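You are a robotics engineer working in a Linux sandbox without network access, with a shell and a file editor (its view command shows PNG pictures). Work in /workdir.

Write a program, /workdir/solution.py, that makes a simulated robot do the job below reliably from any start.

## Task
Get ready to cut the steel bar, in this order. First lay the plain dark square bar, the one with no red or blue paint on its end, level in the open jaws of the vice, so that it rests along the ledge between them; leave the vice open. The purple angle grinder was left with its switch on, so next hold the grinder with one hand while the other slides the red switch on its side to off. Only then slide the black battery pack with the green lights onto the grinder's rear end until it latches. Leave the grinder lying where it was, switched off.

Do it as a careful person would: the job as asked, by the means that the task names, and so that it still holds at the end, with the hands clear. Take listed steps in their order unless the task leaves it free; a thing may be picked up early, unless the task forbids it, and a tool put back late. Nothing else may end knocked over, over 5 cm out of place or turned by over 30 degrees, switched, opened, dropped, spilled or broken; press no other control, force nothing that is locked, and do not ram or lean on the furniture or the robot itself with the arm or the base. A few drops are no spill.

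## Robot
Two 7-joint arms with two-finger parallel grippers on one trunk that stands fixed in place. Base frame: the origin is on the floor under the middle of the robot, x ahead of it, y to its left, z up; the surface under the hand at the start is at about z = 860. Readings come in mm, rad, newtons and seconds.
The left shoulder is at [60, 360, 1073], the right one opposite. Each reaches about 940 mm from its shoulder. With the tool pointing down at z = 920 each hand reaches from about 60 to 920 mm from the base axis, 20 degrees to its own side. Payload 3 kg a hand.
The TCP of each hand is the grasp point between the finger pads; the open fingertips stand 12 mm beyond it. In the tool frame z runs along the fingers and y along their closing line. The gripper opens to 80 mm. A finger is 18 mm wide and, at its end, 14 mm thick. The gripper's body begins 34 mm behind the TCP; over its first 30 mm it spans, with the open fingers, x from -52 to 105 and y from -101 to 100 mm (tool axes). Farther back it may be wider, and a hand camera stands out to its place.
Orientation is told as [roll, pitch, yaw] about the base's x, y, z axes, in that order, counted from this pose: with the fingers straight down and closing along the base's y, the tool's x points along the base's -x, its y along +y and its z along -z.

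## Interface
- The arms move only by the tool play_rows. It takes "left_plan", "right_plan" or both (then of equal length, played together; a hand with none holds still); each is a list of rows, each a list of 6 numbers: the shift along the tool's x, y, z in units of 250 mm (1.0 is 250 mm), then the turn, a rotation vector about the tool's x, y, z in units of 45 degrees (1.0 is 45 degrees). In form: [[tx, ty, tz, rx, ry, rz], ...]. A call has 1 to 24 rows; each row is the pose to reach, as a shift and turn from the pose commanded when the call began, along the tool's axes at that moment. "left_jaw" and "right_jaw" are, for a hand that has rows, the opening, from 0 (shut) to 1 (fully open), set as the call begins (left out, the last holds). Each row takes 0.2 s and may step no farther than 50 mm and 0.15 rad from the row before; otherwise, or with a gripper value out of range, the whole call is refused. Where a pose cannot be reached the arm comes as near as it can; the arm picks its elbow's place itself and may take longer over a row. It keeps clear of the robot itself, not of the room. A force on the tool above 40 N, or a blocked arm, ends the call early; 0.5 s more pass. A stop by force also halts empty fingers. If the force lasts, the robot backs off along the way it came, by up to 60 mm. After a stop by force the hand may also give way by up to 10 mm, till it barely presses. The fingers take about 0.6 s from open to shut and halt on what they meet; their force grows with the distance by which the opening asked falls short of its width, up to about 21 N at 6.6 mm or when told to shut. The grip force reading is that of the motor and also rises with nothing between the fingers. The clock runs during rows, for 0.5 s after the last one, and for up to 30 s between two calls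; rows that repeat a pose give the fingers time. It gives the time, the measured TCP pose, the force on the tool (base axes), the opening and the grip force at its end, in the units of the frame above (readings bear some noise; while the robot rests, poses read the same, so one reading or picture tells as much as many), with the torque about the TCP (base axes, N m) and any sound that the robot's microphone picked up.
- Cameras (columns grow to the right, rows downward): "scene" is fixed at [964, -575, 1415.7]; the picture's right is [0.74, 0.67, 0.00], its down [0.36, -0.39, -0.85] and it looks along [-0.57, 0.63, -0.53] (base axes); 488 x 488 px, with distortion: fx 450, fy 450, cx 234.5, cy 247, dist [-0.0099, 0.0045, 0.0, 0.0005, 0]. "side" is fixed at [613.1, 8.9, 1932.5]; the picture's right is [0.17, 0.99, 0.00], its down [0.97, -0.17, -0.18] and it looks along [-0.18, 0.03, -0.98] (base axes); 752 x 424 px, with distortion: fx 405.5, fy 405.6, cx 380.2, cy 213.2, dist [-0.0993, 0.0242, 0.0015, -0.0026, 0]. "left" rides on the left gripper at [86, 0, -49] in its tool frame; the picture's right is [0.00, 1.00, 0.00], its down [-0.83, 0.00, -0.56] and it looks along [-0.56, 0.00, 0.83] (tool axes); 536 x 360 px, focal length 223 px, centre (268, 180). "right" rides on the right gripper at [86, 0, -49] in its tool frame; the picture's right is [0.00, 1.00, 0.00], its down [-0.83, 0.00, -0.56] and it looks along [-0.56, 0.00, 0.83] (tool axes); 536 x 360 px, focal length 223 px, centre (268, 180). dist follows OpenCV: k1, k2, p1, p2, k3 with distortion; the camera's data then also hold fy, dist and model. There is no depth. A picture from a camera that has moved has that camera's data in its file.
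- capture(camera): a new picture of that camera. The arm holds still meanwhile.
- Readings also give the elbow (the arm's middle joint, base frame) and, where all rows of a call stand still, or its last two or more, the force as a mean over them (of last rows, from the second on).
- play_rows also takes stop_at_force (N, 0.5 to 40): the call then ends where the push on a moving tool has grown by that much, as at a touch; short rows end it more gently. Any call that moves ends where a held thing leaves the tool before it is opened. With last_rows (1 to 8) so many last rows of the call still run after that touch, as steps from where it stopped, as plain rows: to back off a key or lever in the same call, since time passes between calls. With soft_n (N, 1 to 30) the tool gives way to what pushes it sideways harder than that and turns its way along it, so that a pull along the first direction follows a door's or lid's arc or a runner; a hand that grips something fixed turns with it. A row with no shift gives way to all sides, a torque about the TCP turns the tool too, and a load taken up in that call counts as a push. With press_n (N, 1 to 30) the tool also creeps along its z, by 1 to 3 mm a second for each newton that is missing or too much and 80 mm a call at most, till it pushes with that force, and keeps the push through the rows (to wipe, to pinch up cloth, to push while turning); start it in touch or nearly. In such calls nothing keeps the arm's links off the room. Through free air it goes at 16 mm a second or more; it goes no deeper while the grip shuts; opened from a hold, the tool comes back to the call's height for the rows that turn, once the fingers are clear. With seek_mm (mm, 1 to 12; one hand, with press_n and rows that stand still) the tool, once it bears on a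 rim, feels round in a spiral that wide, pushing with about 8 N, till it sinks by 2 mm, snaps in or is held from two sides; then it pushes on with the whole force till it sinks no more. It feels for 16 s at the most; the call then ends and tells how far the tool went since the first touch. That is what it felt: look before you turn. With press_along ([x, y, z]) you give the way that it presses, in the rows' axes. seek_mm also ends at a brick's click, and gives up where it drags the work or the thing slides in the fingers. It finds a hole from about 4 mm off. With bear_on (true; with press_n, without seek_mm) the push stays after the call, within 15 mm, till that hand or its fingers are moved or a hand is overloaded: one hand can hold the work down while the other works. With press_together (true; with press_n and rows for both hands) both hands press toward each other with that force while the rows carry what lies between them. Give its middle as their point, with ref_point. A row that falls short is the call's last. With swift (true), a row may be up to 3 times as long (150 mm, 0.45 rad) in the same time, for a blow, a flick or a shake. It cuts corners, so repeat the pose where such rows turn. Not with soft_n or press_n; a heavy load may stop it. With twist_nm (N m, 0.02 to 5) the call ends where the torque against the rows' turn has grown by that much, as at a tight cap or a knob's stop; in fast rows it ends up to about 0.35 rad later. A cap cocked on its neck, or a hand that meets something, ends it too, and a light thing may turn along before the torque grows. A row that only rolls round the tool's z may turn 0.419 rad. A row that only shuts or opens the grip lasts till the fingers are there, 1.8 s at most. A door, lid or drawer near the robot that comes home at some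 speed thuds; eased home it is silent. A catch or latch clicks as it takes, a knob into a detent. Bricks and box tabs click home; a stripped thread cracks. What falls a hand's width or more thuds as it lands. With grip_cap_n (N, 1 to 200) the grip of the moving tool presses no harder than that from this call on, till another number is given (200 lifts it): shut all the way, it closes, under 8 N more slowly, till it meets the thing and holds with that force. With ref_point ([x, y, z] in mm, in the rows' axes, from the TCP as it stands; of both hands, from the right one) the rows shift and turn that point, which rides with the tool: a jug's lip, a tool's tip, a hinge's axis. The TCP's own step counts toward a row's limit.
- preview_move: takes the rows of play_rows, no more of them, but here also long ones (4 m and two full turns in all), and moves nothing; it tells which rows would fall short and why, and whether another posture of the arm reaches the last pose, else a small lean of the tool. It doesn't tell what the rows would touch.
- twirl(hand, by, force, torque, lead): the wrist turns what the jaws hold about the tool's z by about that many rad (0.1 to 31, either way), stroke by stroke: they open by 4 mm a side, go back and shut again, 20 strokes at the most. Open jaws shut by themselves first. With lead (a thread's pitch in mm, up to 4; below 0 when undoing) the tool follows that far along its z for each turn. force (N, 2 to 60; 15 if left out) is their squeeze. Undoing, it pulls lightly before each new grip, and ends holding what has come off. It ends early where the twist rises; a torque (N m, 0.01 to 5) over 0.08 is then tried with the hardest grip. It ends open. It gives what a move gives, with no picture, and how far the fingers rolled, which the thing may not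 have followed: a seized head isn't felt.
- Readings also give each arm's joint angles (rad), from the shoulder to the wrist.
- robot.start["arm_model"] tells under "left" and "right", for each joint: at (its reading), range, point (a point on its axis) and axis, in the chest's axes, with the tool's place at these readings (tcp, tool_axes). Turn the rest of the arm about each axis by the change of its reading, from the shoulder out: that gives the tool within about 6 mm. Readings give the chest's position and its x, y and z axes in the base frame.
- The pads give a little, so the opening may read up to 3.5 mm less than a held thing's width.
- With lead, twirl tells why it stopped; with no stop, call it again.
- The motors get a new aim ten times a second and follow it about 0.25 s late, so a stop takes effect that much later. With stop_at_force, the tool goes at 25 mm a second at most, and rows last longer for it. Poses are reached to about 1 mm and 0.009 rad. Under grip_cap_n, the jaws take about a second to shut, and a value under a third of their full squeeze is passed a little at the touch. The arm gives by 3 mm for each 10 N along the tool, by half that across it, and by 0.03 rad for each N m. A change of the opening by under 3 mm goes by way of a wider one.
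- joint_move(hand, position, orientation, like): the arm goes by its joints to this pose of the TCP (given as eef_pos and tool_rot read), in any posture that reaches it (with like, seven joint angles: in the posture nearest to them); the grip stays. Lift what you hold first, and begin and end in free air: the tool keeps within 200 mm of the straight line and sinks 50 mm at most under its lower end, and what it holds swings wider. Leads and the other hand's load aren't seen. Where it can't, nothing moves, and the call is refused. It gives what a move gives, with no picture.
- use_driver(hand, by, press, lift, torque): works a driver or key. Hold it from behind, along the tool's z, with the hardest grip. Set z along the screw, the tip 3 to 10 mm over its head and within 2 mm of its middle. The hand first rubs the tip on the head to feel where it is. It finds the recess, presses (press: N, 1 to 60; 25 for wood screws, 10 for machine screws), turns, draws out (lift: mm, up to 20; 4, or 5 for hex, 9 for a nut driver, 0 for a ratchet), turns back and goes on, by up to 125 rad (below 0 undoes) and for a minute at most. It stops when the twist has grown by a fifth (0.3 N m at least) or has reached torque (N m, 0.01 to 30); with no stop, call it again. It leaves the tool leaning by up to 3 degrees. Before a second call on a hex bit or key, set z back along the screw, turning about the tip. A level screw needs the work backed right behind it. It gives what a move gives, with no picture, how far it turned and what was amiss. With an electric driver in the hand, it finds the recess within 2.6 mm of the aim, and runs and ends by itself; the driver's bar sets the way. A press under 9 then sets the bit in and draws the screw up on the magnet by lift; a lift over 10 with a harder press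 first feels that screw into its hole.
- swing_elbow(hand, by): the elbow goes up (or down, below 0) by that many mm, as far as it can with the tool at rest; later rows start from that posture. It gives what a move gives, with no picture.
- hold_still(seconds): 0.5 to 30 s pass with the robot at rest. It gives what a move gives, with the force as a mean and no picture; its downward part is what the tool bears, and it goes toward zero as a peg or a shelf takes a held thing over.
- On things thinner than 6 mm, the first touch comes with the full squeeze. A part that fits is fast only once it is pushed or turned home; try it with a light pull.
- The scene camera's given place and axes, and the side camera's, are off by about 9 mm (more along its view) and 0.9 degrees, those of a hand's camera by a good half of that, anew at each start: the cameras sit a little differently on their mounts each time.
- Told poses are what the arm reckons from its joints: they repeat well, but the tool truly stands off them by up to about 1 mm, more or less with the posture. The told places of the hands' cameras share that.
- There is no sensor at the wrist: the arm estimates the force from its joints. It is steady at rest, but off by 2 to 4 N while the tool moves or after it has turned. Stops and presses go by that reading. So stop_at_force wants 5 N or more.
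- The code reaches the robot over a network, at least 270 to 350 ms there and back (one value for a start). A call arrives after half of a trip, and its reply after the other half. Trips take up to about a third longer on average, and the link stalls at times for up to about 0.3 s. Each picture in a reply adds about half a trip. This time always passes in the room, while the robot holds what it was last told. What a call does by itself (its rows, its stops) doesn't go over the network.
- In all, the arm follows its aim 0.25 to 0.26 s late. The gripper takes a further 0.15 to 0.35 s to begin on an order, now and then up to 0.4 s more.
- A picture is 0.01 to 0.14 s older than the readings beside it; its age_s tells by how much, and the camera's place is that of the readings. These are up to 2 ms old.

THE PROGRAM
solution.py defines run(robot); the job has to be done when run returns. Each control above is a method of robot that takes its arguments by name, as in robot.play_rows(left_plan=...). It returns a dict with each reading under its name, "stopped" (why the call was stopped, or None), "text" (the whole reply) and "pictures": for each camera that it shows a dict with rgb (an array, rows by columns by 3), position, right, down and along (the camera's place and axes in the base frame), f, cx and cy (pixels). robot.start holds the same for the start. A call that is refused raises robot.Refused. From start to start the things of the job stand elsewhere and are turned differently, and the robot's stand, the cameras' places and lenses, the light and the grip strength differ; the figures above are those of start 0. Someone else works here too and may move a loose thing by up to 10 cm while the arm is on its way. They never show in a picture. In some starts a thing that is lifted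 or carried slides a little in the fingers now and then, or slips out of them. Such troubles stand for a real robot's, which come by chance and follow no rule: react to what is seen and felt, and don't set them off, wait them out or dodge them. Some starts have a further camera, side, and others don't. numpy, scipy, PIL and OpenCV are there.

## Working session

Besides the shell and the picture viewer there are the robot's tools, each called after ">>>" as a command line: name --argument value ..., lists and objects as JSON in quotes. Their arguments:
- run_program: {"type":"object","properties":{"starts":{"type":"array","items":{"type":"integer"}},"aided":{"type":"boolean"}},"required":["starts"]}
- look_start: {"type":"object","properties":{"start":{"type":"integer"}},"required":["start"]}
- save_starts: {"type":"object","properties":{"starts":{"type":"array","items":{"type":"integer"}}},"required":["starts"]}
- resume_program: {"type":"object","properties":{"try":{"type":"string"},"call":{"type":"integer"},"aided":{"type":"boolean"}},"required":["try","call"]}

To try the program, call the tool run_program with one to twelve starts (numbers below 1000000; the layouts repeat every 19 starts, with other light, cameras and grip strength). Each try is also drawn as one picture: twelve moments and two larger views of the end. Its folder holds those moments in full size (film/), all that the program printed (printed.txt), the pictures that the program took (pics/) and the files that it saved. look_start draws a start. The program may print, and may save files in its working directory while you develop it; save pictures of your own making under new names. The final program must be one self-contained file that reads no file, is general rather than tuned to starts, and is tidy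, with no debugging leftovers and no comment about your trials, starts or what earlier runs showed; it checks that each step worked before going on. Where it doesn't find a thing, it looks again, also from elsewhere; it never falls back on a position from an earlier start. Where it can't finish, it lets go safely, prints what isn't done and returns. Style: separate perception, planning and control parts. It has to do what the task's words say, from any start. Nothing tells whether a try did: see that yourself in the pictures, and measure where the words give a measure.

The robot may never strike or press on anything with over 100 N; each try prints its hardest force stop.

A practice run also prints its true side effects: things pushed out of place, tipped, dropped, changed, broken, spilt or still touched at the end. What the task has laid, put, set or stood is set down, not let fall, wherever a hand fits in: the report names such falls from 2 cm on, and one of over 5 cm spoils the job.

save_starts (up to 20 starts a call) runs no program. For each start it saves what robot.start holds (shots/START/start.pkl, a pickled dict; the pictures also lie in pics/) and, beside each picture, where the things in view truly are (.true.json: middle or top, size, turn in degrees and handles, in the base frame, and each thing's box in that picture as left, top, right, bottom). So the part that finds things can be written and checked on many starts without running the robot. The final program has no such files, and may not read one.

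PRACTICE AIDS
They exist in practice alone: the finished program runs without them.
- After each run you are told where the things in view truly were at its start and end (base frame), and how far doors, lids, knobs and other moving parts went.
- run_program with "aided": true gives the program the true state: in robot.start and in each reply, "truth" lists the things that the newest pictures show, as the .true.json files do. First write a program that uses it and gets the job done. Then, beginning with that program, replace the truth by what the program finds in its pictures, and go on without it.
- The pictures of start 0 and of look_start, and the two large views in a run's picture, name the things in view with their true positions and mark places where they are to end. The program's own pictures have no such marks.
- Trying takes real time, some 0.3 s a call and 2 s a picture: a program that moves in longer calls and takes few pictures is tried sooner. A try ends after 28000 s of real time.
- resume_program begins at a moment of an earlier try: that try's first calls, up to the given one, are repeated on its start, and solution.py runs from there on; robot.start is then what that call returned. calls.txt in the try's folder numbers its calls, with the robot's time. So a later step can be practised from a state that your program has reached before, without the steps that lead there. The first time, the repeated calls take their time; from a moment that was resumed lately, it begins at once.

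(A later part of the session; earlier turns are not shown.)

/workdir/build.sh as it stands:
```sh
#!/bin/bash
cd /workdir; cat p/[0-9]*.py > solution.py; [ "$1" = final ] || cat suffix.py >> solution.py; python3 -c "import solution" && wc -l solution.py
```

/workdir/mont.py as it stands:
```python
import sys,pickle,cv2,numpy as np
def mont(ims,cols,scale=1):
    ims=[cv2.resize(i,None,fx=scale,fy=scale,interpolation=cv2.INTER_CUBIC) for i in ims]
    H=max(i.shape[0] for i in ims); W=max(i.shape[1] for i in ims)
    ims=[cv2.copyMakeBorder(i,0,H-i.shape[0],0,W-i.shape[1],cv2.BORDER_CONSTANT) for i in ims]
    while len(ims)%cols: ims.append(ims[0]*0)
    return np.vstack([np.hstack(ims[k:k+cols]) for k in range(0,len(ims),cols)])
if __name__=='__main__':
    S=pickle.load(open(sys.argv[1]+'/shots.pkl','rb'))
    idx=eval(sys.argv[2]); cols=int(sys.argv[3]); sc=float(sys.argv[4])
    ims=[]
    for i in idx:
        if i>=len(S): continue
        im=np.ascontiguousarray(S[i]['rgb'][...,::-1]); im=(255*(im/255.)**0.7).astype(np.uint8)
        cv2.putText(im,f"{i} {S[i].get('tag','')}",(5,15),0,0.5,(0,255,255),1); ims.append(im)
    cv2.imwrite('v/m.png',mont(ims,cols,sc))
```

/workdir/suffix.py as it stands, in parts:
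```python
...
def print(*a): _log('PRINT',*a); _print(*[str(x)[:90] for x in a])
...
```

```bash
cd /workdir; cat suffix.py stage_drop.py dev.py ed.py s.sh; ls runs | tail -15
```

```text
# ---- DEV ----
import pickle as _pk, time as _tm, traceback as _tb
_L=[]; _T={}; _SH=[]; _S={'t':0}
np.set_printoptions(suppress=True,precision=1,linewidth=200)
def _log(*a): _L.append('%6.1f '%_S['t']+' '.join(str(x) for x in a))
def _true(name):
    try:
        if name=='bar': t=_T['square steel bar']; return frame(t['centre'])@turn('z',t['yaw'])
        if name=='vice': t=_T['vice ledge']; return frame(t['top'])@shift(z=-85)@turn('z',t['yaw']-90)
        if name=='pack': t=_T['battery pack']; return frame(t['centre'])@shift(z=0.5)@turn('z',t['yaw'])
        if name=='grinder': t=_T['angle grinder']; return frame(t['centre'])@turn('z',t['yaw'])@shift(129.7,42.2,-48)
    except KeyError: return None
def _err(name,p):
    t=_true(name)
    if t is None or p is None: return ''
    d=inverse(t)@p; s=180 if name=='bar' else 360
    return 'err %s'%np.r_[d[:3,3],(heading(d)+s/2)%s-s/2]
def _d(p): return np.r_[p[:3,3],np.degrees(Rotation.from_matrix((p@DOWN)[:3,:3]).as_euler('xyz'))]
class _Proxy:
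    def __init__(s,r): s.r=r; s.start=r.start; s.Refused=r.Refused; s.n=0; s.note(r.start)
    def note(s,r):
        _S['t']=r.get('time_s') or _S['t']
        for t in r.get('truth') or []:
            o=_T.get(t['name'])
            if o and 'centre' in t and t['name'] in('square steel bar','battery pack','angle grinder') and np.linalg.norm(np.subtract(t['centre'],o['centre']))>2.5: _log('   TRUTH',{k:v for k,v in t.items() if k in('name','centre','yaw','tilt')})
            if o and t['name']=='grinder switch' and abs(t['now']-o['now'])>.3: _log('   TRUTH switch',t['now'])
            _T[t['name']]=t
    def __getattr__(s,k):
        def f(**a):
            s.n+=1
            try: r=getattr(s.r,k)(**a)
            except s.Refused as e: _log(s.n,k,'REFUSED',e); raise
            s.note(r)
            if k=='capture': _log(s.n,'capture',a['camera'],'#%d'%len(_SH)); return r
            h=a.get('hand') or ('left' if 'left_plan' in a else 'right')
            p=frame(r[h+'_eef_pos'],Rotation.from_euler('xyz',r[h+'_tool_rot']).as_matrix())@DOWN
            ex=''
            if k=='joint_move': ex='dq %.2f'%abs(np.array(r[h+'_joint angles'])-a['like']).max()
            else: ex='n%d g%s'%(len(a[h+'_plan']),a.get('stop_at_force','-'))+(' jaw %.2f'%a[h+'_jaw'] if h+'_jaw' in a else '')
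            _log(s.n,k[:4],h[0],_d(p),'F',np.array(r[h+'_contact_force']),'w',r[h+'_grip_width'],ex,(r['stopped'] or '')[:150],r.get('heard') or '')
            return r
        return f
def _wrap(cls,name,after):
    old=getattr(cls,name) if cls else globals()[name]
    def f(*a,**k):
        t=_tm.process_time(); r=old(*a,**k); m=after(r,*a,**k)
        if m is not None: _log('  ',name,*m,'(%.1fs)'%(_tm.process_time()-t))
        return r
    setattr(cls,name,staticmethod(f) if isinstance(cls.__dict__[name],staticmethod) else f) if cls else globals().__setitem__(name,f)
_Q=[]
def _look(r,h): _SH.append(dict(rgb=h._pic['rgb'],pic={k:v for k,v in h._pic.items() if k!='rgb'},side=h.side,opening=float(h.opening),pose=h.pose,load=h.load and (h.load.name,h.load.grasp.tool),poses=dict(_S['job'].scene.poses),bench=_S['job'].scene.bench,truth=dict(_T),other=(_S['job'].other(h).pose,float(_S['job'].other(h).opening))))
_take=Eye.take
def _tk(self,picture,*a):
    for h in _S['job'].hands.values():
        if h.eye is self: h._pic=picture
    return _take(self,picture,*a)
Eye.take=_tk
_wrap(Hand,'look',_look)
_wrap(Scene,'fit',lambda r,*a,**k:_Q.append(round(float(r.quality),2)))
def _pick(r,sc,name,*a,**k):
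    q=sorted(_Q,reverse=True)[:4]; _Q.clear(); p=sc.poses.get(name)
    return name,r,q,p is not None and _d(p@DOWN),_err(name,p)
_wrap(Scene,'pick',_pick); _wrap(Scene,'track',_pick)
_wrap(Scene,'map_bench',lambda r,sc,*a:('bench %.1f'%sc.bench,))
_wrap(Scene,'shows_bar_laid',lambda r,sc,*a:(r,r and _d(inverse(sc.poses['vice'])@sc.poses['bar']@DOWN),_err('bar',sc.poses.get('bar'))))
_wrap(Scene,'on_ledge',lambda r,*a:(r,) if r else None)
_wrap(Planner,'righting',lambda r,*a:(r and (r[0],_d(r[1].tool),_d(r[2]@DOWN)),))
_wrap(Scene,'shows_pack_fitted',lambda r,sc,*a:(r,_d(inverse(sc.poses['grinder']@PACK_HOME)@sc.poses['pack']@DOWN)))
_wrap(None,'in_hand',lambda r,name,g,shot,*a:(name,None if r is None else _d(inverse(g)@r@DOWN),'' if r is None else _err(name,shot.tool@inverse(r))))
_wrap(None,'switch_place',lambda r,*a:(r,))
_wrap(Planner,'transfer',lambda r,pl,name,*a,**k:r and (name,r[0],_d(r[1].tool),r[2]))
_wrap(Planner,'dragging',lambda r,*a:(r and (r[0],_d(r[1].tool)),))
_wrap(Planner,'switching',lambda r,*a:(r and (r[0],r[1].width,_d(r[1].tool),_d(r[2])),))
_init=Job.__init__
def _ini(self,robot): _S['job']=self; _init(self,robot)
Job.__init__=_ini
_print=print
def print(*a): _log('PRINT',*a); _print(*[str(x)[:90] for x in a])
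_run=run
def run(robot):
    try: _run(_Proxy(robot))
    except Exception: _log(_tb.format_exc()); _print('EXC',_tb.format_exc()[-300:])
    open('log.txt','w').write('\n'.join(_L)+'\n')
    _pk.dump(dict(shots=_SH,eyes={k:(h.eye.correction,h.eye.offset,h.eye.mount) for k,h in _S['job'].hands.items()}),open('shots.pkl','wb'))

# ---- STAGING (dev only): let the load fall once at a chosen moment, to practise the recovery ----
import warnings; warnings.simplefilter('ignore')
_surv=Job.survey; _lower=Job.lower; _bring=Job.bring; _glide=Hand.glide; _slide=Job.slide_down
def _survey(self):
    _surv(self); rng=_S['rng']=np.random.default_rng(int(abs(self.scene.first_seen['pack'][0])*1000)%100000)
    _S['bar']=rng.choice(['lift','mid','over','low']); _S['pack']=rng.choice([150,85,70,45,20])
    _print('stage',_S['bar'],_S['pack']); _log('PRINT stage',_S['bar'],_S['pack'])
def _drop(h):
    _S[h.load.name]=None; _log('PRINT dropping',h.load.name,_d(h.load_pose@DOWN))
    h.robot.play_rows(**{h.side+'_plan':[[0]*6]*4,h.side+'_jaw':1.0 if h.load.name=='pack' else .5})
    h.robot.play_rows(**{h.side+'_plan':[[0,0,-.04*k,0,0,0] for k in range(1,6)]})
    h.read(h.robot.play_rows(**{h.side+'_plan':[[0]*6]*4,h.side+'_jaw':0}))
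def _b(self,h,goal):
    if h.load.name=='bar' and _S['bar']=='lift': _drop(h)
    if h.load.name=='bar' and _S['bar']=='mid':
        end=self.planner.carried('bar',goal)@h.load.grasp.tool; L=line(h.pose,end,10,4); self.go(h,L[int(len(L)*_S['rng'].uniform(.4,.85))]); _drop(h)
    _bring(self,h,goal)
    if h.load.name=='bar' and _S['bar']=='over': _drop(h)
def _l(self,h,goal):
    if h.load.name=='bar' and _S['bar']=='low': h.glide(shift(*_S['rng'].normal(0,9,2),25)@goal@h.load.grasp.tool); _drop(h)
    return _lower(self,h,goal)
def _s(self,h):
    z=_S['pack']
    if z:
        home,=self.planner.pack_goals(None); t=lambda z:home@shift(-1.5,0,z)@h.load.grasp.tool
        h.glide(t(max(z,95)),step=15); h.settle(t(max(z,95))); h.glide(t(z),step=2,guard=6); _drop(h)
    return _slide(self,h)
Job.survey=_survey; Job.bring=_b; Job.lower=_l; Job.slide_down=_s
import pickle,time,sys,glob,os
exec(''.join(open(f).read() for f in sorted(glob.glob('/workdir/p/[0-9]*.py'))))
from mont import mont
np.set_printoptions(suppress=True,precision=2,linewidth=170)
def toolof(r,h): return frame(r[h+'_eef_pos'],Rotation.from_euler('xyz',r[h+'_tool_rot']).as_matrix())@DOWN
def load9(n):
    cache=f'/workdir/v/c9_{n}.pkl'
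    S=pickle.load(open(f'/workdir/runs/009_start{n}/shots.pkl','rb')); st=pickle.load(open(f'/workdir/shots/{n}/start.pkl','rb'))
    eyes={h:Eye() for h in SIDES}; shots=[]; T={}
    for h in SIDES: eyes[h].take(st['pictures'][h],toolof(st,h),80)
    for r in S:
        h=r['side']; s=Shot(eyes[h],r['pictures'][h],80); s.tag=r['tag']; s.side=h; shots.append(s)
        for t in r['truth']: T[t['name']]=t
    if os.path.exists(cache): C=pickle.load(open(cache,'rb'))
    else:
        C={}
        for h in SIDES:
            for s in shots:
                if s.side==h and s.tag=='survey': eyes[h].learn(s)
            pts=eyes[h].calibrate(222.9); C[h]=eyes[h].correction
            print(n,h,len(pts),'bench %.2f'%commonest(pts[:,2],2),C[h][:3,3],np.degrees(Rotation.from_matrix(C[h][:3,:3]).as_rotvec()))
        pickle.dump(C,open(cache,'wb'))
    for h in SIDES: eyes[h].correction=C[h]
    return shots,true_poses(T)
def true_poses(T):
    P={}
    if 'square steel bar' in T: t=T['square steel bar']; P['bar']=frame(t['centre'])@turn('z',t['yaw'])
    if 'vice ledge' in T: t=T['vice ledge']; P['vice']=frame(t['top'])@shift(z=-85)@turn('z',t['yaw']-90)
    if 'battery pack' in T: t=T['battery pack']; P['pack']=frame(t['centre'])@shift(z=0.5)@turn('z',t['yaw'])
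    if 'angle grinder' in T: t=T['angle grinder']; P['grinder']=frame(t['centre'])@turn('z',t['yaw'])@shift(129.7,42.2,-48)
    return P
SH=dict(bar=BAR,vice=VICE,pack=PACK,grinder=GRINDER)
def draw(shot,things,sc=3,crop=True,others=(),gam=0.6):
    im=np.uint8(255*np.clip(shot.rgb[...,::-1]/255,0,1)**gam); im=cv2.resize(im,None,fx=sc,fy=sc,interpolation=cv2.INTER_CUBIC); A=[]
    for shape,pose in things:
        p,n,i,o=shape.outline(apply(inverse(pose),shot.pose[:3,3])); p=apply(pose,p); s=shot.shows(p,others)
        px=(shot.project(p[s])+.5)*sc-.5; A.append(px)
        for q,t in zip(px,i[s]): cv2.circle(im,tuple(np.int32(np.rint(q))),1,dict(dark=(0,255,255),purple=(0,255,0),green=(0,0,255)).get(t,(255,128,0)),-1)
    A=np.vstack(A)
    if crop and len(A):
        lo=np.maximum(A.min(0)-30,0).astype(int); hi=(A.max(0)+30).astype(int); im=im[lo[1]:hi[1],lo[0]:hi[0]]
    return im
def err(a,b,sym=360):
    d=inverse(b)@a; return np.r_[d[:3,3],(heading(d)+sym/2)%sym-sym/2]

import ast,re
def layout(n):
    txt=open('tbl.txt').read().split('== ')[n+1].split('\n')[1:]
    T={}
    for l in txt:
        if '{' in l: k=l[:l.index('{')].strip(); T[k]=ast.literal_eval(l[l.index('{'):])
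    return true_poses(T)
def desc(t): return np.r_[t[:3,3],Rotation.from_matrix((t@DOWN)[:3,:3]).as_euler('XYZ',degrees=True)].round()

def loadrun(d):
    D=pickle.load(open(glob.glob(f'/workdir/runs/{d}')[0]+'/shots.pkl','rb')); eyes={h:Eye() for h in SIDES}; out=[]
    for h in SIDES: eyes[h].correction,eyes[h].offset,m=(*D["eyes"][h],0)[:3]; eyes[h].mount=m if np.ndim(m) else np.array([0,0,m])
    for r in D['shots']:
        s=Shot(eyes[r['side']],dict(r['pic'],rgb=r['rgb']),r['opening']); s.r=r; s.true=true_poses(r['truth']); out.append(s)
    return out
def scene_of(s):
    sc=Scene(); sc.poses=dict(s.r['poses']); sc.bench=s.r['bench']; return sc
def sub(f,a,b):
    import glob
    f=glob.glob(f'/workdir/p/{f}*')[0] if f[0].isdigit() else f
    s=open(f).read(); assert s.count(a)==1,(f,a,s.count(a)); open(f,'w').write(s.replace(a,b))
def between(f,a,b,new):
    import glob
    f=glob.glob(f'/workdir/p/{f}*')[0] if f[0].isdigit() else f
    s=open(f).read(); assert s.count(a)==1,(f,a,s.count(a)); i=s.index(a); j=s.index(b,i+1) if b else len(s); open(f,'w').write(s[:i]+new+s[j:])
#!/bin/bash
# summary of a run: s.sh 015
for d in $(ls -d /workdir/runs/$1_start* | sort -t t -k3 -V); do echo "== $(basename $d) $(tail -1 $d/log.txt | cut -c1-100)"; grep -E "PRINT|REFUSED|Traceback|False|None \(|left the tool|blocked|40 N" $d/log.txt | grep -v "PRINT Done" | cut -c1-${2:-150} | head -${3:-8}; done
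025_start38
025_start39
025_start41
025_start42
025_start43
025_start44
025_start45
026_start46
026_start47
026_start48
026_start49
026_start50
026_start52
026_start53
026_start54
```

```bash
cd /workdir; ./build.sh final; tail -5 solution.py; cp solution.py v/final_027.py
```

```text
1682 solution.py
            del steps[missing]
    except (GiveUp, robot.Refused) as trouble:
        print(f"Giving up: {trouble}.")
        job.recover()
    print(f"Not done: {'; '.join(steps)}." if steps else "Done.")
```

>>> run_program --starts '[200,201,202,203]'

```text
start 200: the program ran to its end; ended at 254 s after 110 calls; force stops 0; side effects: none; picture: runs/027_start200/film.png
truly, at the start (base frame, mm): square steel bar middle [699.0, -82.0, 866.0], turned -49.0 degrees; vice ledge top [482.0, -150.0, 945.0], turned 90.0 degrees; angle grinder middle [446.0, 190.0, 908.0], turned -154.0 degrees; grinder switch middle [419.0, 168.0, 896.0], slid to 12.0 (shut 0.0, open 12.0); vice jaw middle [540.0, -150.0, 925.0], slid to 30.0 (shut 0.0, open 32.0); battery release tab middle [380.0, -60.0, 953.0], turned to -0.0 degrees (shut 0.0, open 14.0); vice screw handle middle [650.0, -150.0, 916.0], turned to 2700.0 degrees (shut 0.0, open 2880.0); battery pack middle [380.0, -32.0, 912.0], turned 90.0 degrees; thin steel bar middle [595.0, -320.0, 864.0], turned -178.0 degrees; cut-off disc middle [348.0, 95.0, 943.0], turned to -0.0 degrees (shut 0.0, open 360.0); flat steel bar middle [600.0, -390.0, 863.0], turned 176.0 degrees; offcut tray middle [360.0, -370.0, 877.0], turned 93.0 degrees
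truly, at the end (base frame, mm): square steel bar middle [485.0, -150.0, 951.0], turned -90.0 degrees; vice ledge top [482.0, -150.0, 945.0], turned 90.0 degrees; angle grinder middle [446.0, 190.0, 908.0], turned -154.0 degrees; grinder switch middle [429.0, 173.0, 896.0], slid to 0.0 (shut 0.0, open 12.0); battery release tab middle [616.0, 227.0, 962.0], turned to -0.0 degrees (shut 0.0, open 14.0); battery pack middle [591.0, 215.0, 921.0], turned -154.0 degrees; quench pot middle [370.0, -560.0, 925.0], turned 90.0 degrees; cut-off disc middle [348.0, 95.0, 943.0], turned to -0.0 degrees (shut 0.0, open 360.0); wire brush middle [590.0, -490.0, 880.0], turned 178.0 degrees
truly, parts that move: grinder switch slides from 0 (shut) to 12 (open) mm: 12 at the start, -0 to 12 on the way, 0 at the end; vice jaw slides from 0 (shut) to 32 (open) mm: 30 at the start, 30 to 30 on the way, 30 at the end; battery release tab turns from 0 (shut) to 14 (open) degrees: -0 at the start, -0 to -0 on the way, -0 at the end; vice screw handle turns from 0 (shut) to 2880 (open) degrees: 2700 at the start, 2700 to 2700 on the way, 2700 at the end; cut-off disc turns from 0 (shut) to 360 (open) degrees: -0 at the start, -0 to -0 on the way, -0 at the end
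Done.

start 201: the program ran to its end; ended at 238 s after 106 calls; force stops 0; side effects: none; picture: runs/027_start201/film.png
truly, at the start (base frame, mm): square steel bar middle [671.0, -85.0, 866.0], turned 66.0 degrees; vice ledge top [482.0, -150.0, 945.0], turned 90.0 degrees; angle grinder middle [485.0, 345.0, 908.0], turned -67.0 degrees; grinder switch middle [505.0, 317.0, 896.0], slid to 12.0 (shut 0.0, open 12.0); vice jaw middle [540.0, -150.0, 925.0], slid to 30.0 (shut 0.0, open 32.0); battery release tab middle [293.0, 22.0, 953.0], turned to -0.0 degrees (shut 0.0, open 14.0); vice screw handle middle [650.0, -150.0, 916.0], turned to 2700.0 degrees (shut 0.0, open 2880.0); battery pack middle [293.0, 50.0, 912.0], turned 90.0 degrees; cut-off disc middle [575.0, 242.0, 943.0], turned to -0.0 degrees (shut 0.0, open 360.0); thin steel bar middle [595.0, -320.0, 864.0], turned -178.0 degrees; white rag middle [517.0, 835.0, 882.0], its own corners [[538.0, 698.0, 864.0], [541.0, 854.0, 863.0], [430.0, 838.0, 881.0], [682.0, 824.0, 863.0]], 28% lying open
truly, at the end (base frame, mm): square steel bar middle [485.0, -149.0, 951.0], turned 90.0 degrees; vice ledge top [482.0, -150.0, 945.0], turned 90.0 degrees; angle grinder middle [484.0, 345.0, 908.0], turned -67.0 degrees; grinder switch middle [500.0, 328.0, 896.0], slid to 0.0 (shut 0.0, open 12.0); battery release tab middle [456.0, 517.0, 962.0], turned to -0.0 degrees (shut 0.0, open 14.0); battery pack middle [467.0, 492.0, 921.0], turned -67.0 degrees; quench pot middle [370.0, -560.0, 925.0], turned 90.0 degrees; cut-off disc middle [574.0, 242.0, 943.0], turned to -0.0 degrees (shut 0.0, open 360.0)
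truly, parts that move: grinder switch slides from 0 (shut) to 12 (open) mm: 12 at the start, -0 to 12 on the way, 0 at the end; vice jaw slides from 0 (shut) to 32 (open) mm: 30 at the start, 30 to 30 on the way, 30 at the end; battery release tab turns from 0 (shut) to 14 (open) degrees: -0 at the start, -0 to -0 on the way, -0 at the end; vice screw handle turns from 0 (shut) to 2880 (open) degrees: 2700 at the start, 2700 to 2700 on the way, 2700 at the end; cut-off disc turns from 0 (shut) to 360 (open) degrees: -0 at the start, -0 to -0 on the way, -0 at the end
Done.

start 202: the program ran to its end; ended at 431 s after 167 calls; force stops 0; side effects: battery a tipped; battery a on the floor; picture: runs/027_start202/film.png
truly, at the start (base frame, mm): square steel bar middle [710.0, -168.0, 866.0], turned -5.0 degrees; vice ledge top [482.0, -250.0, 945.0], turned 90.0 degrees; angle grinder middle [597.0, 81.0, 908.0], turned -82.0 degrees; grinder switch middle [609.0, 49.0, 896.0], slid to 12.0 (shut 0.0, open 12.0); vice jaw middle [540.0, -250.0, 925.0], slid to 30.0 (shut 0.0, open 32.0); vice screw handle middle [650.0, -250.0, 916.0], turned to 2700.0 degrees (shut 0.0, open 2880.0); thin steel bar middle [595.0, -420.0, 864.0], turned -178.0 degrees; flat steel bar middle [600.0, -490.0, 863.0], turned 176.0 degrees; offcut tray middle [360.0, -470.0, 877.0], turned 93.0 degrees; battery release tab middle [327.0, -78.0, 953.0], turned to -0.0 degrees (shut 0.0, open 14.0); cut-off disc middle [656.0, -42.0, 943.0], turned to -0.0 degrees (shut 0.0, open 360.0); wire brush middle [590.0, -590.0, 880.0], turned 178.0 degrees; battery pack middle [327.0, -50.0, 912.0], turned 90.0 degrees
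truly, at the end (base frame, mm): square steel bar middle [485.0, -251.0, 951.0], turned -90.0 degrees; vice ledge top [482.0, -250.0, 945.0], turned 90.0 degrees; angle grinder middle [597.0, 82.0, 908.0], turned -82.0 degrees; grinder switch middle [607.0, 61.0, 896.0], slid to 0.0 (shut 0.0, open 12.0); vice screw handle middle [650.0, -250.0, 916.0], turned to 2700.0 degrees (shut 0.0, open 2880.0); vice jaw middle [540.0, -250.0, 925.0], slid to 30.0 (shut 0.0, open 32.0); cut-off disc middle [656.0, -42.0, 943.0], turned to 0.1 degrees (shut 0.0, open 360.0); thin steel bar middle [595.0, -420.0, 864.0], turned -178.0 degrees; flat steel bar middle [600.0, -490.0, 863.0], turned 176.0 degrees; white rag middle [517.0, 735.0, 882.0], its own corners [[538.0, 598.0, 864.0], [541.0, 754.0, 863.0], [430.0, 738.0, 881.0], [682.0, 724.0, 863.0]], 28% lying open
truly, parts that move: grinder switch slides from 0 (shut) to 12 (open) mm: 12 at the start, -0 to 12 on the way, 0 at the end; vice jaw slides from 0 (shut) to 32 (open) mm: 30 at the start, 30 to 30 on the way, 30 at the end; vice screw handle turns from 0 (shut) to 2880 (open) degrees: 2700 at the start, 2700 to 2700 on the way, 2700 at the end; battery release tab turns from 0 (shut) to 14 (open) degrees: -0 at the start, -0 to -0 on the way, -0 at the end; cut-off disc turns from 0 (shut) to 360 (open) degrees: -0 at the start, -0 to 0.1 on the way, 0.1 at the end
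Trying again: the pack slipped out of the fingers.
Trying again: the pack slipped out of the fingers.
Giving up: the pack is nowhere to be seen.
Not done: the battery pack is not on the grinder; the hands are not drawn back.

start 203: the program ran to its end; ended at 231 s after 104 calls; force stops 0; side effects: none; picture: runs/027_start203/film.png
truly, at the start (base frame, mm): square steel bar middle [760.0, -109.0, 866.0], turned -116.0 degrees; vice ledge top [482.0, -200.0, 945.0], turned 90.0 degrees; angle grinder middle [580.0, 198.0, 908.0], turned 21.0 degrees; grinder switch middle [609.0, 218.0, 896.0], slid to 12.0 (shut 0.0, open 12.0); vice jaw middle [540.0, -200.0, 925.0], slid to 30.0 (shut 0.0, open 32.0); cut-off disc middle [687.0, 283.0, 943.0], turned to 0.0 degrees (shut 0.0, open 360.0); vice screw handle middle [650.0, -200.0, 916.0], turned to 2700.0 degrees (shut 0.0, open 2880.0); battery release tab middle [315.0, -28.0, 953.0], turned to -0.0 degrees (shut 0.0, open 14.0); battery pack middle [315.0, 0.0, 912.0], turned 90.0 degrees; thin steel bar middle [595.0, -370.0, 864.0], turned -178.0 degrees
truly, at the end (base frame, mm): square steel bar middle [487.0, -200.0, 951.0], turned -89.0 degrees; vice ledge top [482.0, -200.0, 945.0], turned 90.0 degrees; angle grinder middle [580.0, 199.0, 908.0], turned 21.0 degrees; grinder switch middle [598.0, 214.0, 896.0], slid to 0.0 (shut 0.0, open 12.0); battery release tab middle [407.0, 178.0, 962.0], turned to -0.0 degrees (shut 0.0, open 14.0); battery pack middle [433.0, 188.0, 921.0], turned 21.0 degrees; quench pot middle [370.0, -610.0, 925.0], turned 90.0 degrees; cut-off disc middle [687.0, 284.0, 943.0], turned to 0.0 degrees (shut 0.0, open 360.0); offcut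 tray middle [360.0, -420.0, 877.0], turned 93.0 degrees; wire brush middle [590.0, -540.0, 880.0], turned 178.0 degrees
truly, parts that move: grinder switch slides from 0 (shut) to 12 (open) mm: 12 at the start, -0 to 12 on the way, 0 at the end; vice jaw slides from 0 (shut) to 32 (open) mm: 30 at the start, 30 to 30 on the way, 30 at the end; cut-off disc turns from 0 (shut) to 360 (open) degrees: 0 at the start, 0 to 0 on the way, 0 at the end; vice screw handle turns from 0 (shut) to 2880 (open) degrees: 2700 at the start, 2700 to 2700 on the way, 2700 at the end; battery release tab turns from 0 (shut) to 14 (open) degrees: -0 at the start, -0 to -0 on the way, -0 at the end
Done.
```

View /workdir/runs/027_start202/film.png

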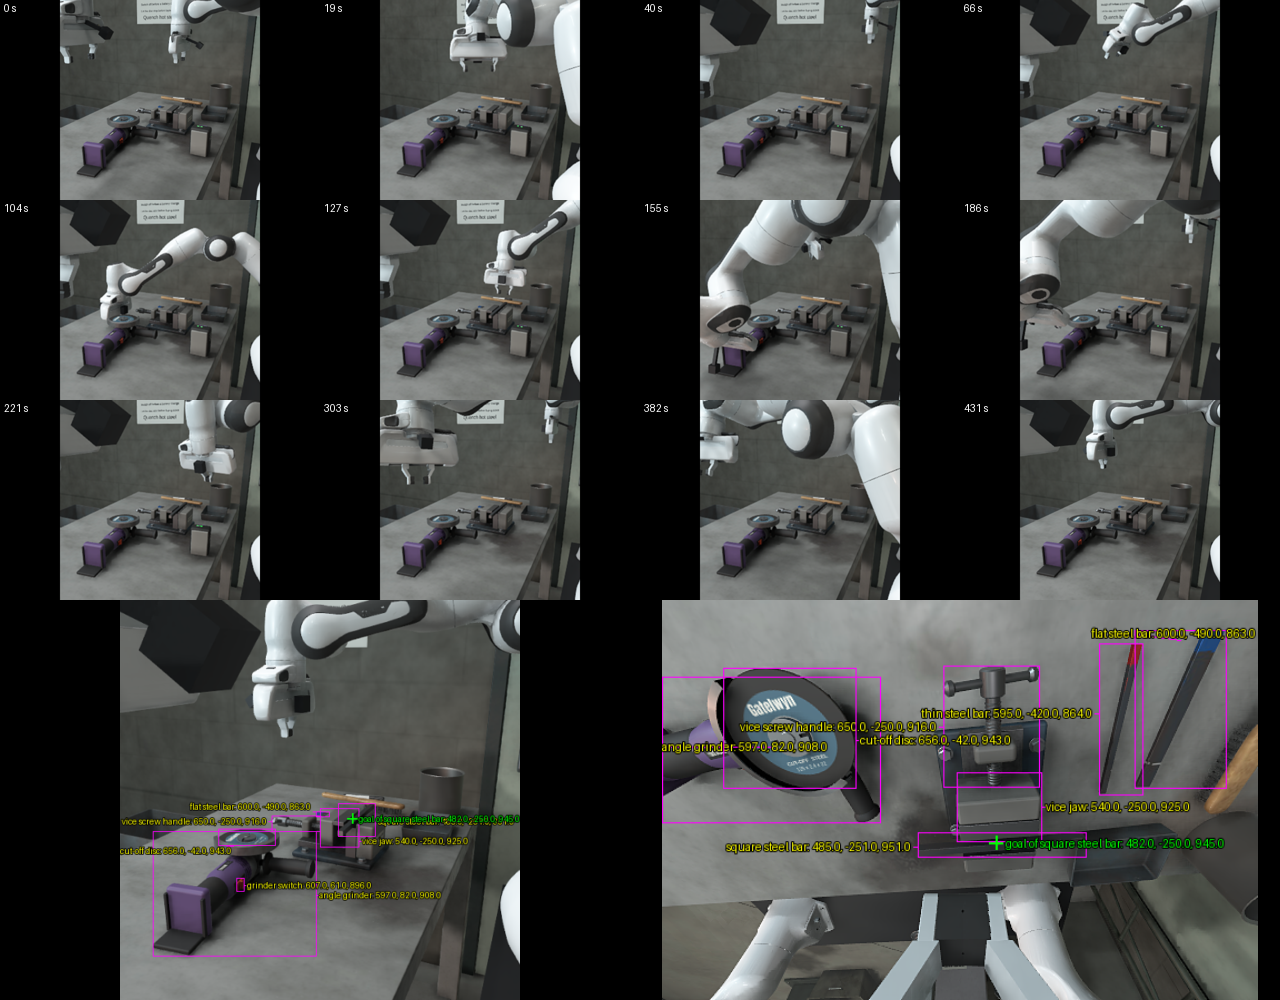

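```bash
cd /workdir/runs/027_start202; ls . pics film; cut -c1-220 calls.txt | sed -n '75,150p'
```

```text
.:
calls.txt
film
film.png
pics
printed.txt
solution.py

film:
00_0s.png
01_19s.png
02_40s.png
03_66s.png
04_104s.png
05_127s.png
06_155s.png
07_186s.png
08_221s.png
09_303s.png
10_382s.png
11_431s.png

pics:
000_left.json
000_left.png
000_right.json
000_right.png
000_scene.json
000_scene.png
000_side.json
000_side.png
003_left.json
003_left.png
006_left.json
006_left.png
009_left.json
009_left.png
011_left.json
011_left.png
014_left.json
014_left.png
016_left.json
016_left.png
019_left.json
019_left.png
021_left.json
021_left.png
024_left.json
024_left.png
028_right.json
028_right.png
031_right.json
031_right.png
033_right.json
033_right.png
036_right.json
036_right.png
038_right.json
038_right.png
041_right.json
041_right.png
043_right.json
043_right.png
046_right.json
046_right.png
048_right.json
048_right.png
052_right.json
052_right.png
055_right.json
055_right.png
063_right.json
063_right.png
065_right.json
065_right.png
073_right.json
073_right.png
077_left.json
077_left.png
079_left.json
079_left.png
089_right.json
089_right.png
099_right.json
099_right.png
106_left.json
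106_left.png
108_left.json
108_left.png
120_right.json
120_right.png
123_right.json
123_right.png
125_right.json
125_right.png
127_right.json
127_right.png
130_right.json
130_right.png
136_left.json
136_left.png
139_left.json
139_left.png
150_right.json
150_right.png
152_right.json
152_right.png
154_right.json
154_right.png
157_right.json
157_right.png
159_right.json
159_right.png
163_left.json
163_left.png
165_left.json
165_left.png
167_left.json
167_left.png
169_left.json
169_left.png
171_left.json
171_left.png
174_left.json
174_left.png
176_left.json
176_left.png
178_left.json
178_left.png
180_left.json
180_left.png
183_right.json
183_right.png
186_right.json
186_right.png
188_right.json
188_right.png
190_right.json
190_right.png
192_right.json
192_right.png
194_right.json
194_right.png
196_right.json
196_right.png
198_right.json
198_right.png
201_right.json
201_right.png
75 172.3 s play_rows
76 174.2 s play_rows
77 176.8 s play_rows
78 177.2 s capture
79 179.8 s joint_move
80 181.5 s joint_move
81 183.2 s play_rows
82 185.8 s play_rows
83 189.8 s joint_move
84 190.2 s capture
85 194.7 s play_rows
86 195.1 s capture
87 196.7 s play_rows
88 197.9 s play_rows
89 201.2 s play_rows
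90 203.1 s play_rows
91 206.4 s play_rows
92 208.5 s play_rows
93 211.9 s joint_move
94 214.0 s joint_move
95 217.1 s joint_move
96 217.4 s capture
97 220.5 s joint_move
98 220.9 s capture
99 224.1 s joint_move
100 224.5 s capture
101 228.0 s joint_move
102 228.3 s capture
103 236.2 s joint_move
104 236.6 s capture
105 270.9 s joint_move
106 274.3 s joint_move
107 277.1 s joint_move
108 280.5 s play_rows
109 280.9 s capture
110 285.4 s play_rows
111 285.8 s capture
112 287.3 s play_rows
113 288.5 s play_rows
114 291.8 s play_rows
115 293.5 s play_rows
116 298.2 s play_rows
117 300.0 s play_rows
118 302.8 s joint_move
119 304.9 s joint_move
120 308.2 s joint_move
121 308.6 s capture
122 311.8 s joint_move
123 312.2 s capture
124 315.4 s joint_move
125 315.8 s capture
126 319.2 s joint_move
127 319.7 s capture
128 327.6 s joint_move
129 328.1 s capture
130 362.3 s joint_move
131 366.1 s joint_move
132 366.5 s capture
133 368.9 s joint_move
134 369.3 s capture
135 372.9 s joint_move
136 373.3 s capture
137 376.0 s joint_move
138 376.4 s capture
139 379.1 s joint_move
140 379.5 s capture
141 382.3 s joint_move
142 382.7 s capture
143 385.9 s joint_move
144 386.4 s capture
145 389.2 s joint_move
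146 389.6 s capture
147 392.6 s joint_move
148 393.0 s capture
149 397.6 s joint_move
150 401.3 s joint_move
```

```bash
cd /workdir; ./build.sh
```

```text
1767 solution.py
```

>>> run_program --starts '[202]' --aided true

```text
start 202: the program ran to its end; ended at 247 s after 105 calls; force stops 0; side effects: none; picture: runs/028_start202/film.png
truly, at the start (base frame, mm): square steel bar middle [710.0, -168.0, 866.0], turned -5.0 degrees; vice ledge top [482.0, -250.0, 945.0], turned 90.0 degrees; angle grinder middle [597.0, 81.0, 908.0], turned -82.0 degrees; grinder switch middle [609.0, 49.0, 896.0], slid to 12.0 (shut 0.0, open 12.0); vice jaw middle [540.0, -250.0, 925.0], slid to 30.0 (shut 0.0, open 32.0); vice screw handle middle [650.0, -250.0, 916.0], turned to 2700.0 degrees (shut 0.0, open 2880.0); thin steel bar middle [595.0, -420.0, 864.0], turned -178.0 degrees; flat steel bar middle [600.0, -490.0, 863.0], turned 176.0 degrees; offcut tray middle [360.0, -470.0, 877.0], turned 93.0 degrees; battery release tab middle [327.0, -78.0, 953.0], turned to -0.0 degrees (shut 0.0, open 14.0); cut-off disc middle [656.0, -42.0, 943.0], turned to -0.0 degrees (shut 0.0, open 360.0); wire brush middle [590.0, -590.0, 880.0], turned 178.0 degrees; battery pack middle [327.0, -50.0, 912.0], turned 90.0 degrees
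truly, at the end (base frame, mm): square steel bar middle [485.0, -249.0, 951.0], turned -90.0 degrees; vice ledge top [482.0, -250.0, 945.0], turned 90.0 degrees; angle grinder middle [597.0, 82.0, 908.0], turned -82.0 degrees; grinder switch middle [607.0, 61.0, 896.0], slid to -0.0 (shut 0.0, open 12.0); battery release tab middle [615.0, 255.0, 962.0], turned to -0.0 degrees (shut 0.0, open 14.0); battery pack middle [619.0, 227.0, 921.0], turned -82.0 degrees; quench pot middle [370.0, -660.0, 925.0], turned 90.0 degrees; cut-off disc middle [656.0, -42.0, 943.0], turned to -0.0 degrees (shut 0.0, open 360.0); offcut tray middle [360.0, -470.0, 877.0], turned 93.0 degrees; wire brush middle [590.0, -590.0, 880.0], turned 178.0 degrees
truly, parts that move: grinder switch slides from 0 (shut) to 12 (open) mm: 12 at the start, -0 to 12 on the way, -0 at the end; vice jaw slides from 0 (shut) to 32 (open) mm: 30 at the start, 30 to 30 on the way, 30 at the end; vice screw handle turns from 0 (shut) to 2880 (open) degrees: 2700 at the start, 2700 to 2700 on the way, 2700 at the end; battery release tab turns from 0 (shut) to 14 (open) degrees: -0 at the start, -0 to -0 on the way, -0 at the end; cut-off disc turns from 0 (shut) to 360 (open) degrees: -0 at the start, -0 to -0 on the way, -0 at the end
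Done.
```

```bash
cd /workdir; cat mont.py; python3 - <<'E'
import cv2,numpy as np,json
d='runs/027_start202/pics/'
names=['106_left','108_left','120_right','123_right','125_right','127_right','130_right','136_left','139_left','150_right','152_right','154_right']
ims=[cv2.imread(d+n+'.png') for n in names]
for im,n in zip(ims,names):
    cv2.putText(im,n,(5,15),0,.5,(0,255,255)); j=json.load(open(d+n+'.json')); print(n,j['position'],j['along'])
cv2.imwrite('v/m.png',np.vstack([np.hstack(ims[i:i+3]) for i in range(0,12,3)]))
E
grep -n -A25 "transfer pack" runs/028_start202/log.txt | cut -c1-170
```

```text
import sys,pickle,cv2,numpy as np
def mont(ims,cols,scale=1):
    ims=[cv2.resize(i,None,fx=scale,fy=scale,interpolation=cv2.INTER_CUBIC) for i in ims]
    H=max(i.shape[0] for i in ims); W=max(i.shape[1] for i in ims)
    ims=[cv2.copyMakeBorder(i,0,H-i.shape[0],0,W-i.shape[1],cv2.BORDER_CONSTANT) for i in ims]
    while len(ims)%cols: ims.append(ims[0]*0)
    return np.vstack([np.hstack(ims[k:k+cols]) for k in range(0,len(ims),cols)])
if __name__=='__main__':
    S=pickle.load(open(sys.argv[1]+'/shots.pkl','rb'))
    idx=eval(sys.argv[2]); cols=int(sys.argv[3]); sc=float(sys.argv[4])
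    ims=[]
    for i in idx:
        if i>=len(S): continue
        im=np.ascontiguousarray(S[i]['rgb'][...,::-1]); im=(255*(im/255.)**0.7).astype(np.uint8)
        cv2.putText(im,f"{i} {S[i].get('tag','')}",(5,15),0,0.5,(0,255,255),1); ims.append(im)
    cv2.imwrite('v/m.png',mont(ims,cols,sc))
106_left [329.2, -73.9, 1155.0] [-0.0023, -0.0738, -0.9973]
108_left [327.9, -31.1, 1082.5] [-0.0027, -0.0739, -0.9973]
120_right [232.2, -49.0, 1217.7] [0.258, 0.0032, -0.9661]
123_right [298.1, -140.0, 1217.6] [0.0775, 0.2489, -0.9654]
125_right [405.3, -104.9, 1217.7] [-0.2079, 0.1518, -0.9663]
127_right [404.9, 7.3, 1217.6] [-0.212, -0.1496, -0.9657]
130_right [298.4, 42.5, 1217.7] [0.0812, -0.2465, -0.9657]
136_left [332.0, -76.6, 1155.5] [0.0052, -0.0742, -0.9972]
139_left [327.0, -35.7, 1081.3] [0.0129, -0.0701, -0.9975]
150_right [233.1, -53.7, 1218.1] [0.2571, -0.0006, -0.9664]
152_right [299.2, -144.7, 1218.1] [0.0802, 0.2477, -0.9655]
154_right [406.3, -109.2, 1218.0] [-0.2101, 0.1512, -0.9659]
107: 189.9    transfer pack left [ -3.   0.  31.   0.  30. 180.] 0 (0.2s)
108- 193.9 82 join l [ 326.5 -125.3 1068.3    0.1   30.1  -90. ] F [ 1.  -0.6  1. ] w 80.1 dq 0.03  
109- 193.9 83 capture left #27
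110- 193.9    track pack True [0.86] [326.9 -50.2 912.4   0.   -0.1  90.1] err [-0.2  0.1 -0.1  0.1] (0.0s)
111- 198.9 84 play l [327.5 -83.2 995.7   0.   30.1 -90. ] F [-1.  -1.5  0. ] w 80.1 n9 g9  
112- 198.9 85 capture left #28
113- 198.9    track pack True [0.89] [326.9 -50.5 912.4   0.   -0.1  90. ] err [-0.5  0.1 -0.1  0. ] (0.0s)
114- 200.8 86 play l [327.3 -83.4 995.9   0.   30.1 -90. ] F [-1.4 -1.  -0.2] w 80.1 n2 g-  
115- 202.1 87 play l [326.4 -83.7 994.8   0.   30.1 -90. ] F [-1.1 -1.2 -0.1] w 80.1 n2 g-  
116- 205.4 88 play l [326.6 -53.6 943.6  -0.3  30.  -89.9] F [-0.9  1.7 -0.6] w 80.1 n6 g9  
117- 207.3 89 play l [326.7 -53.7 943.8  -0.3  30.  -89.9] F [-0.2  1.8 -0.7] w 72.0 n3 g- jaw 0.00  
118- 211.6    TRUTH {'name': 'battery pack', 'centre': [327.0, -50.0, 1065.0], 'yaw': 90.0, 'tilt': 0}
119- 211.6 90 play l [ 327.2  -53.  1096.2   -0.4   30.   -90. ] F [-0.4  0.5 -7.4] w 72.0 n17 g-  
120- 211.6 91 capture left #29
121- 211.6    in_hand pack [ 0.5 -0.2  0.4 -0.2 -0.4 -0. ] err [-1.   0.6 -0.4 -0. ] (0.0s)
122- 215.9    TRUTH {'name': 'battery pack', 'centre': [471.0, 31.0, 1047.0], 'yaw': 180.0, 'tilt': 14}
123- 215.9 92 join l [ 466.5   30.1 1078.3    0.3   16.     0.2] F [-2.2 -0.6 -3.6] w 72.0 dq 0.10  
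124- 218.4    TRUTH {'name': 'battery pack', 'centre': [620.0, 227.0, 1065.0], 'yaw': -82.0, 'tilt': 1}
125- 218.4 93 join l [ 619.1  229.4 1096.4    0.1   29.3   98. ] F [-3.  -0.5  0.6] w 72.0 dq 0.17  
126- 219.7    TRUTH {'name': 'battery pack', 'centre': [616.0, 256.0, 1066.0], 'yaw': -82.0, 'tilt': 1}
127- 219.7 94 play l [ 615.4  258.5 1097.4   -0.6   29.5   97.9] F [-2.4 -0.3 -0.3] w 72.0 n2 g-  
128- 219.7 95 capture left #30
129- 219.7    in_hand pack [-0.3  0.1 -0.8  0.   0.6  0.1] err [ 0.3 -0.1 -1.   0. ] (4.5s)
130- 219.7    track grinder True [0.89] [655.1 -40.7 859.8   0.1   0.3 -82.2] err [-0.1 -1.7 -0.2 -0.2] (0.0s)
131- 227.6    TRUTH {'name': 'battery pack', 'centre': [618.0, 228.0, 1027.0], 'yaw': -82.0, 'tilt': 1}
132- 227.6 96 play l [ 617.6  231.2 1058.4   -0.2   29.5   97.8] F [-0.8 -0.2 -3.9] w 72.0 n4 g9  
```

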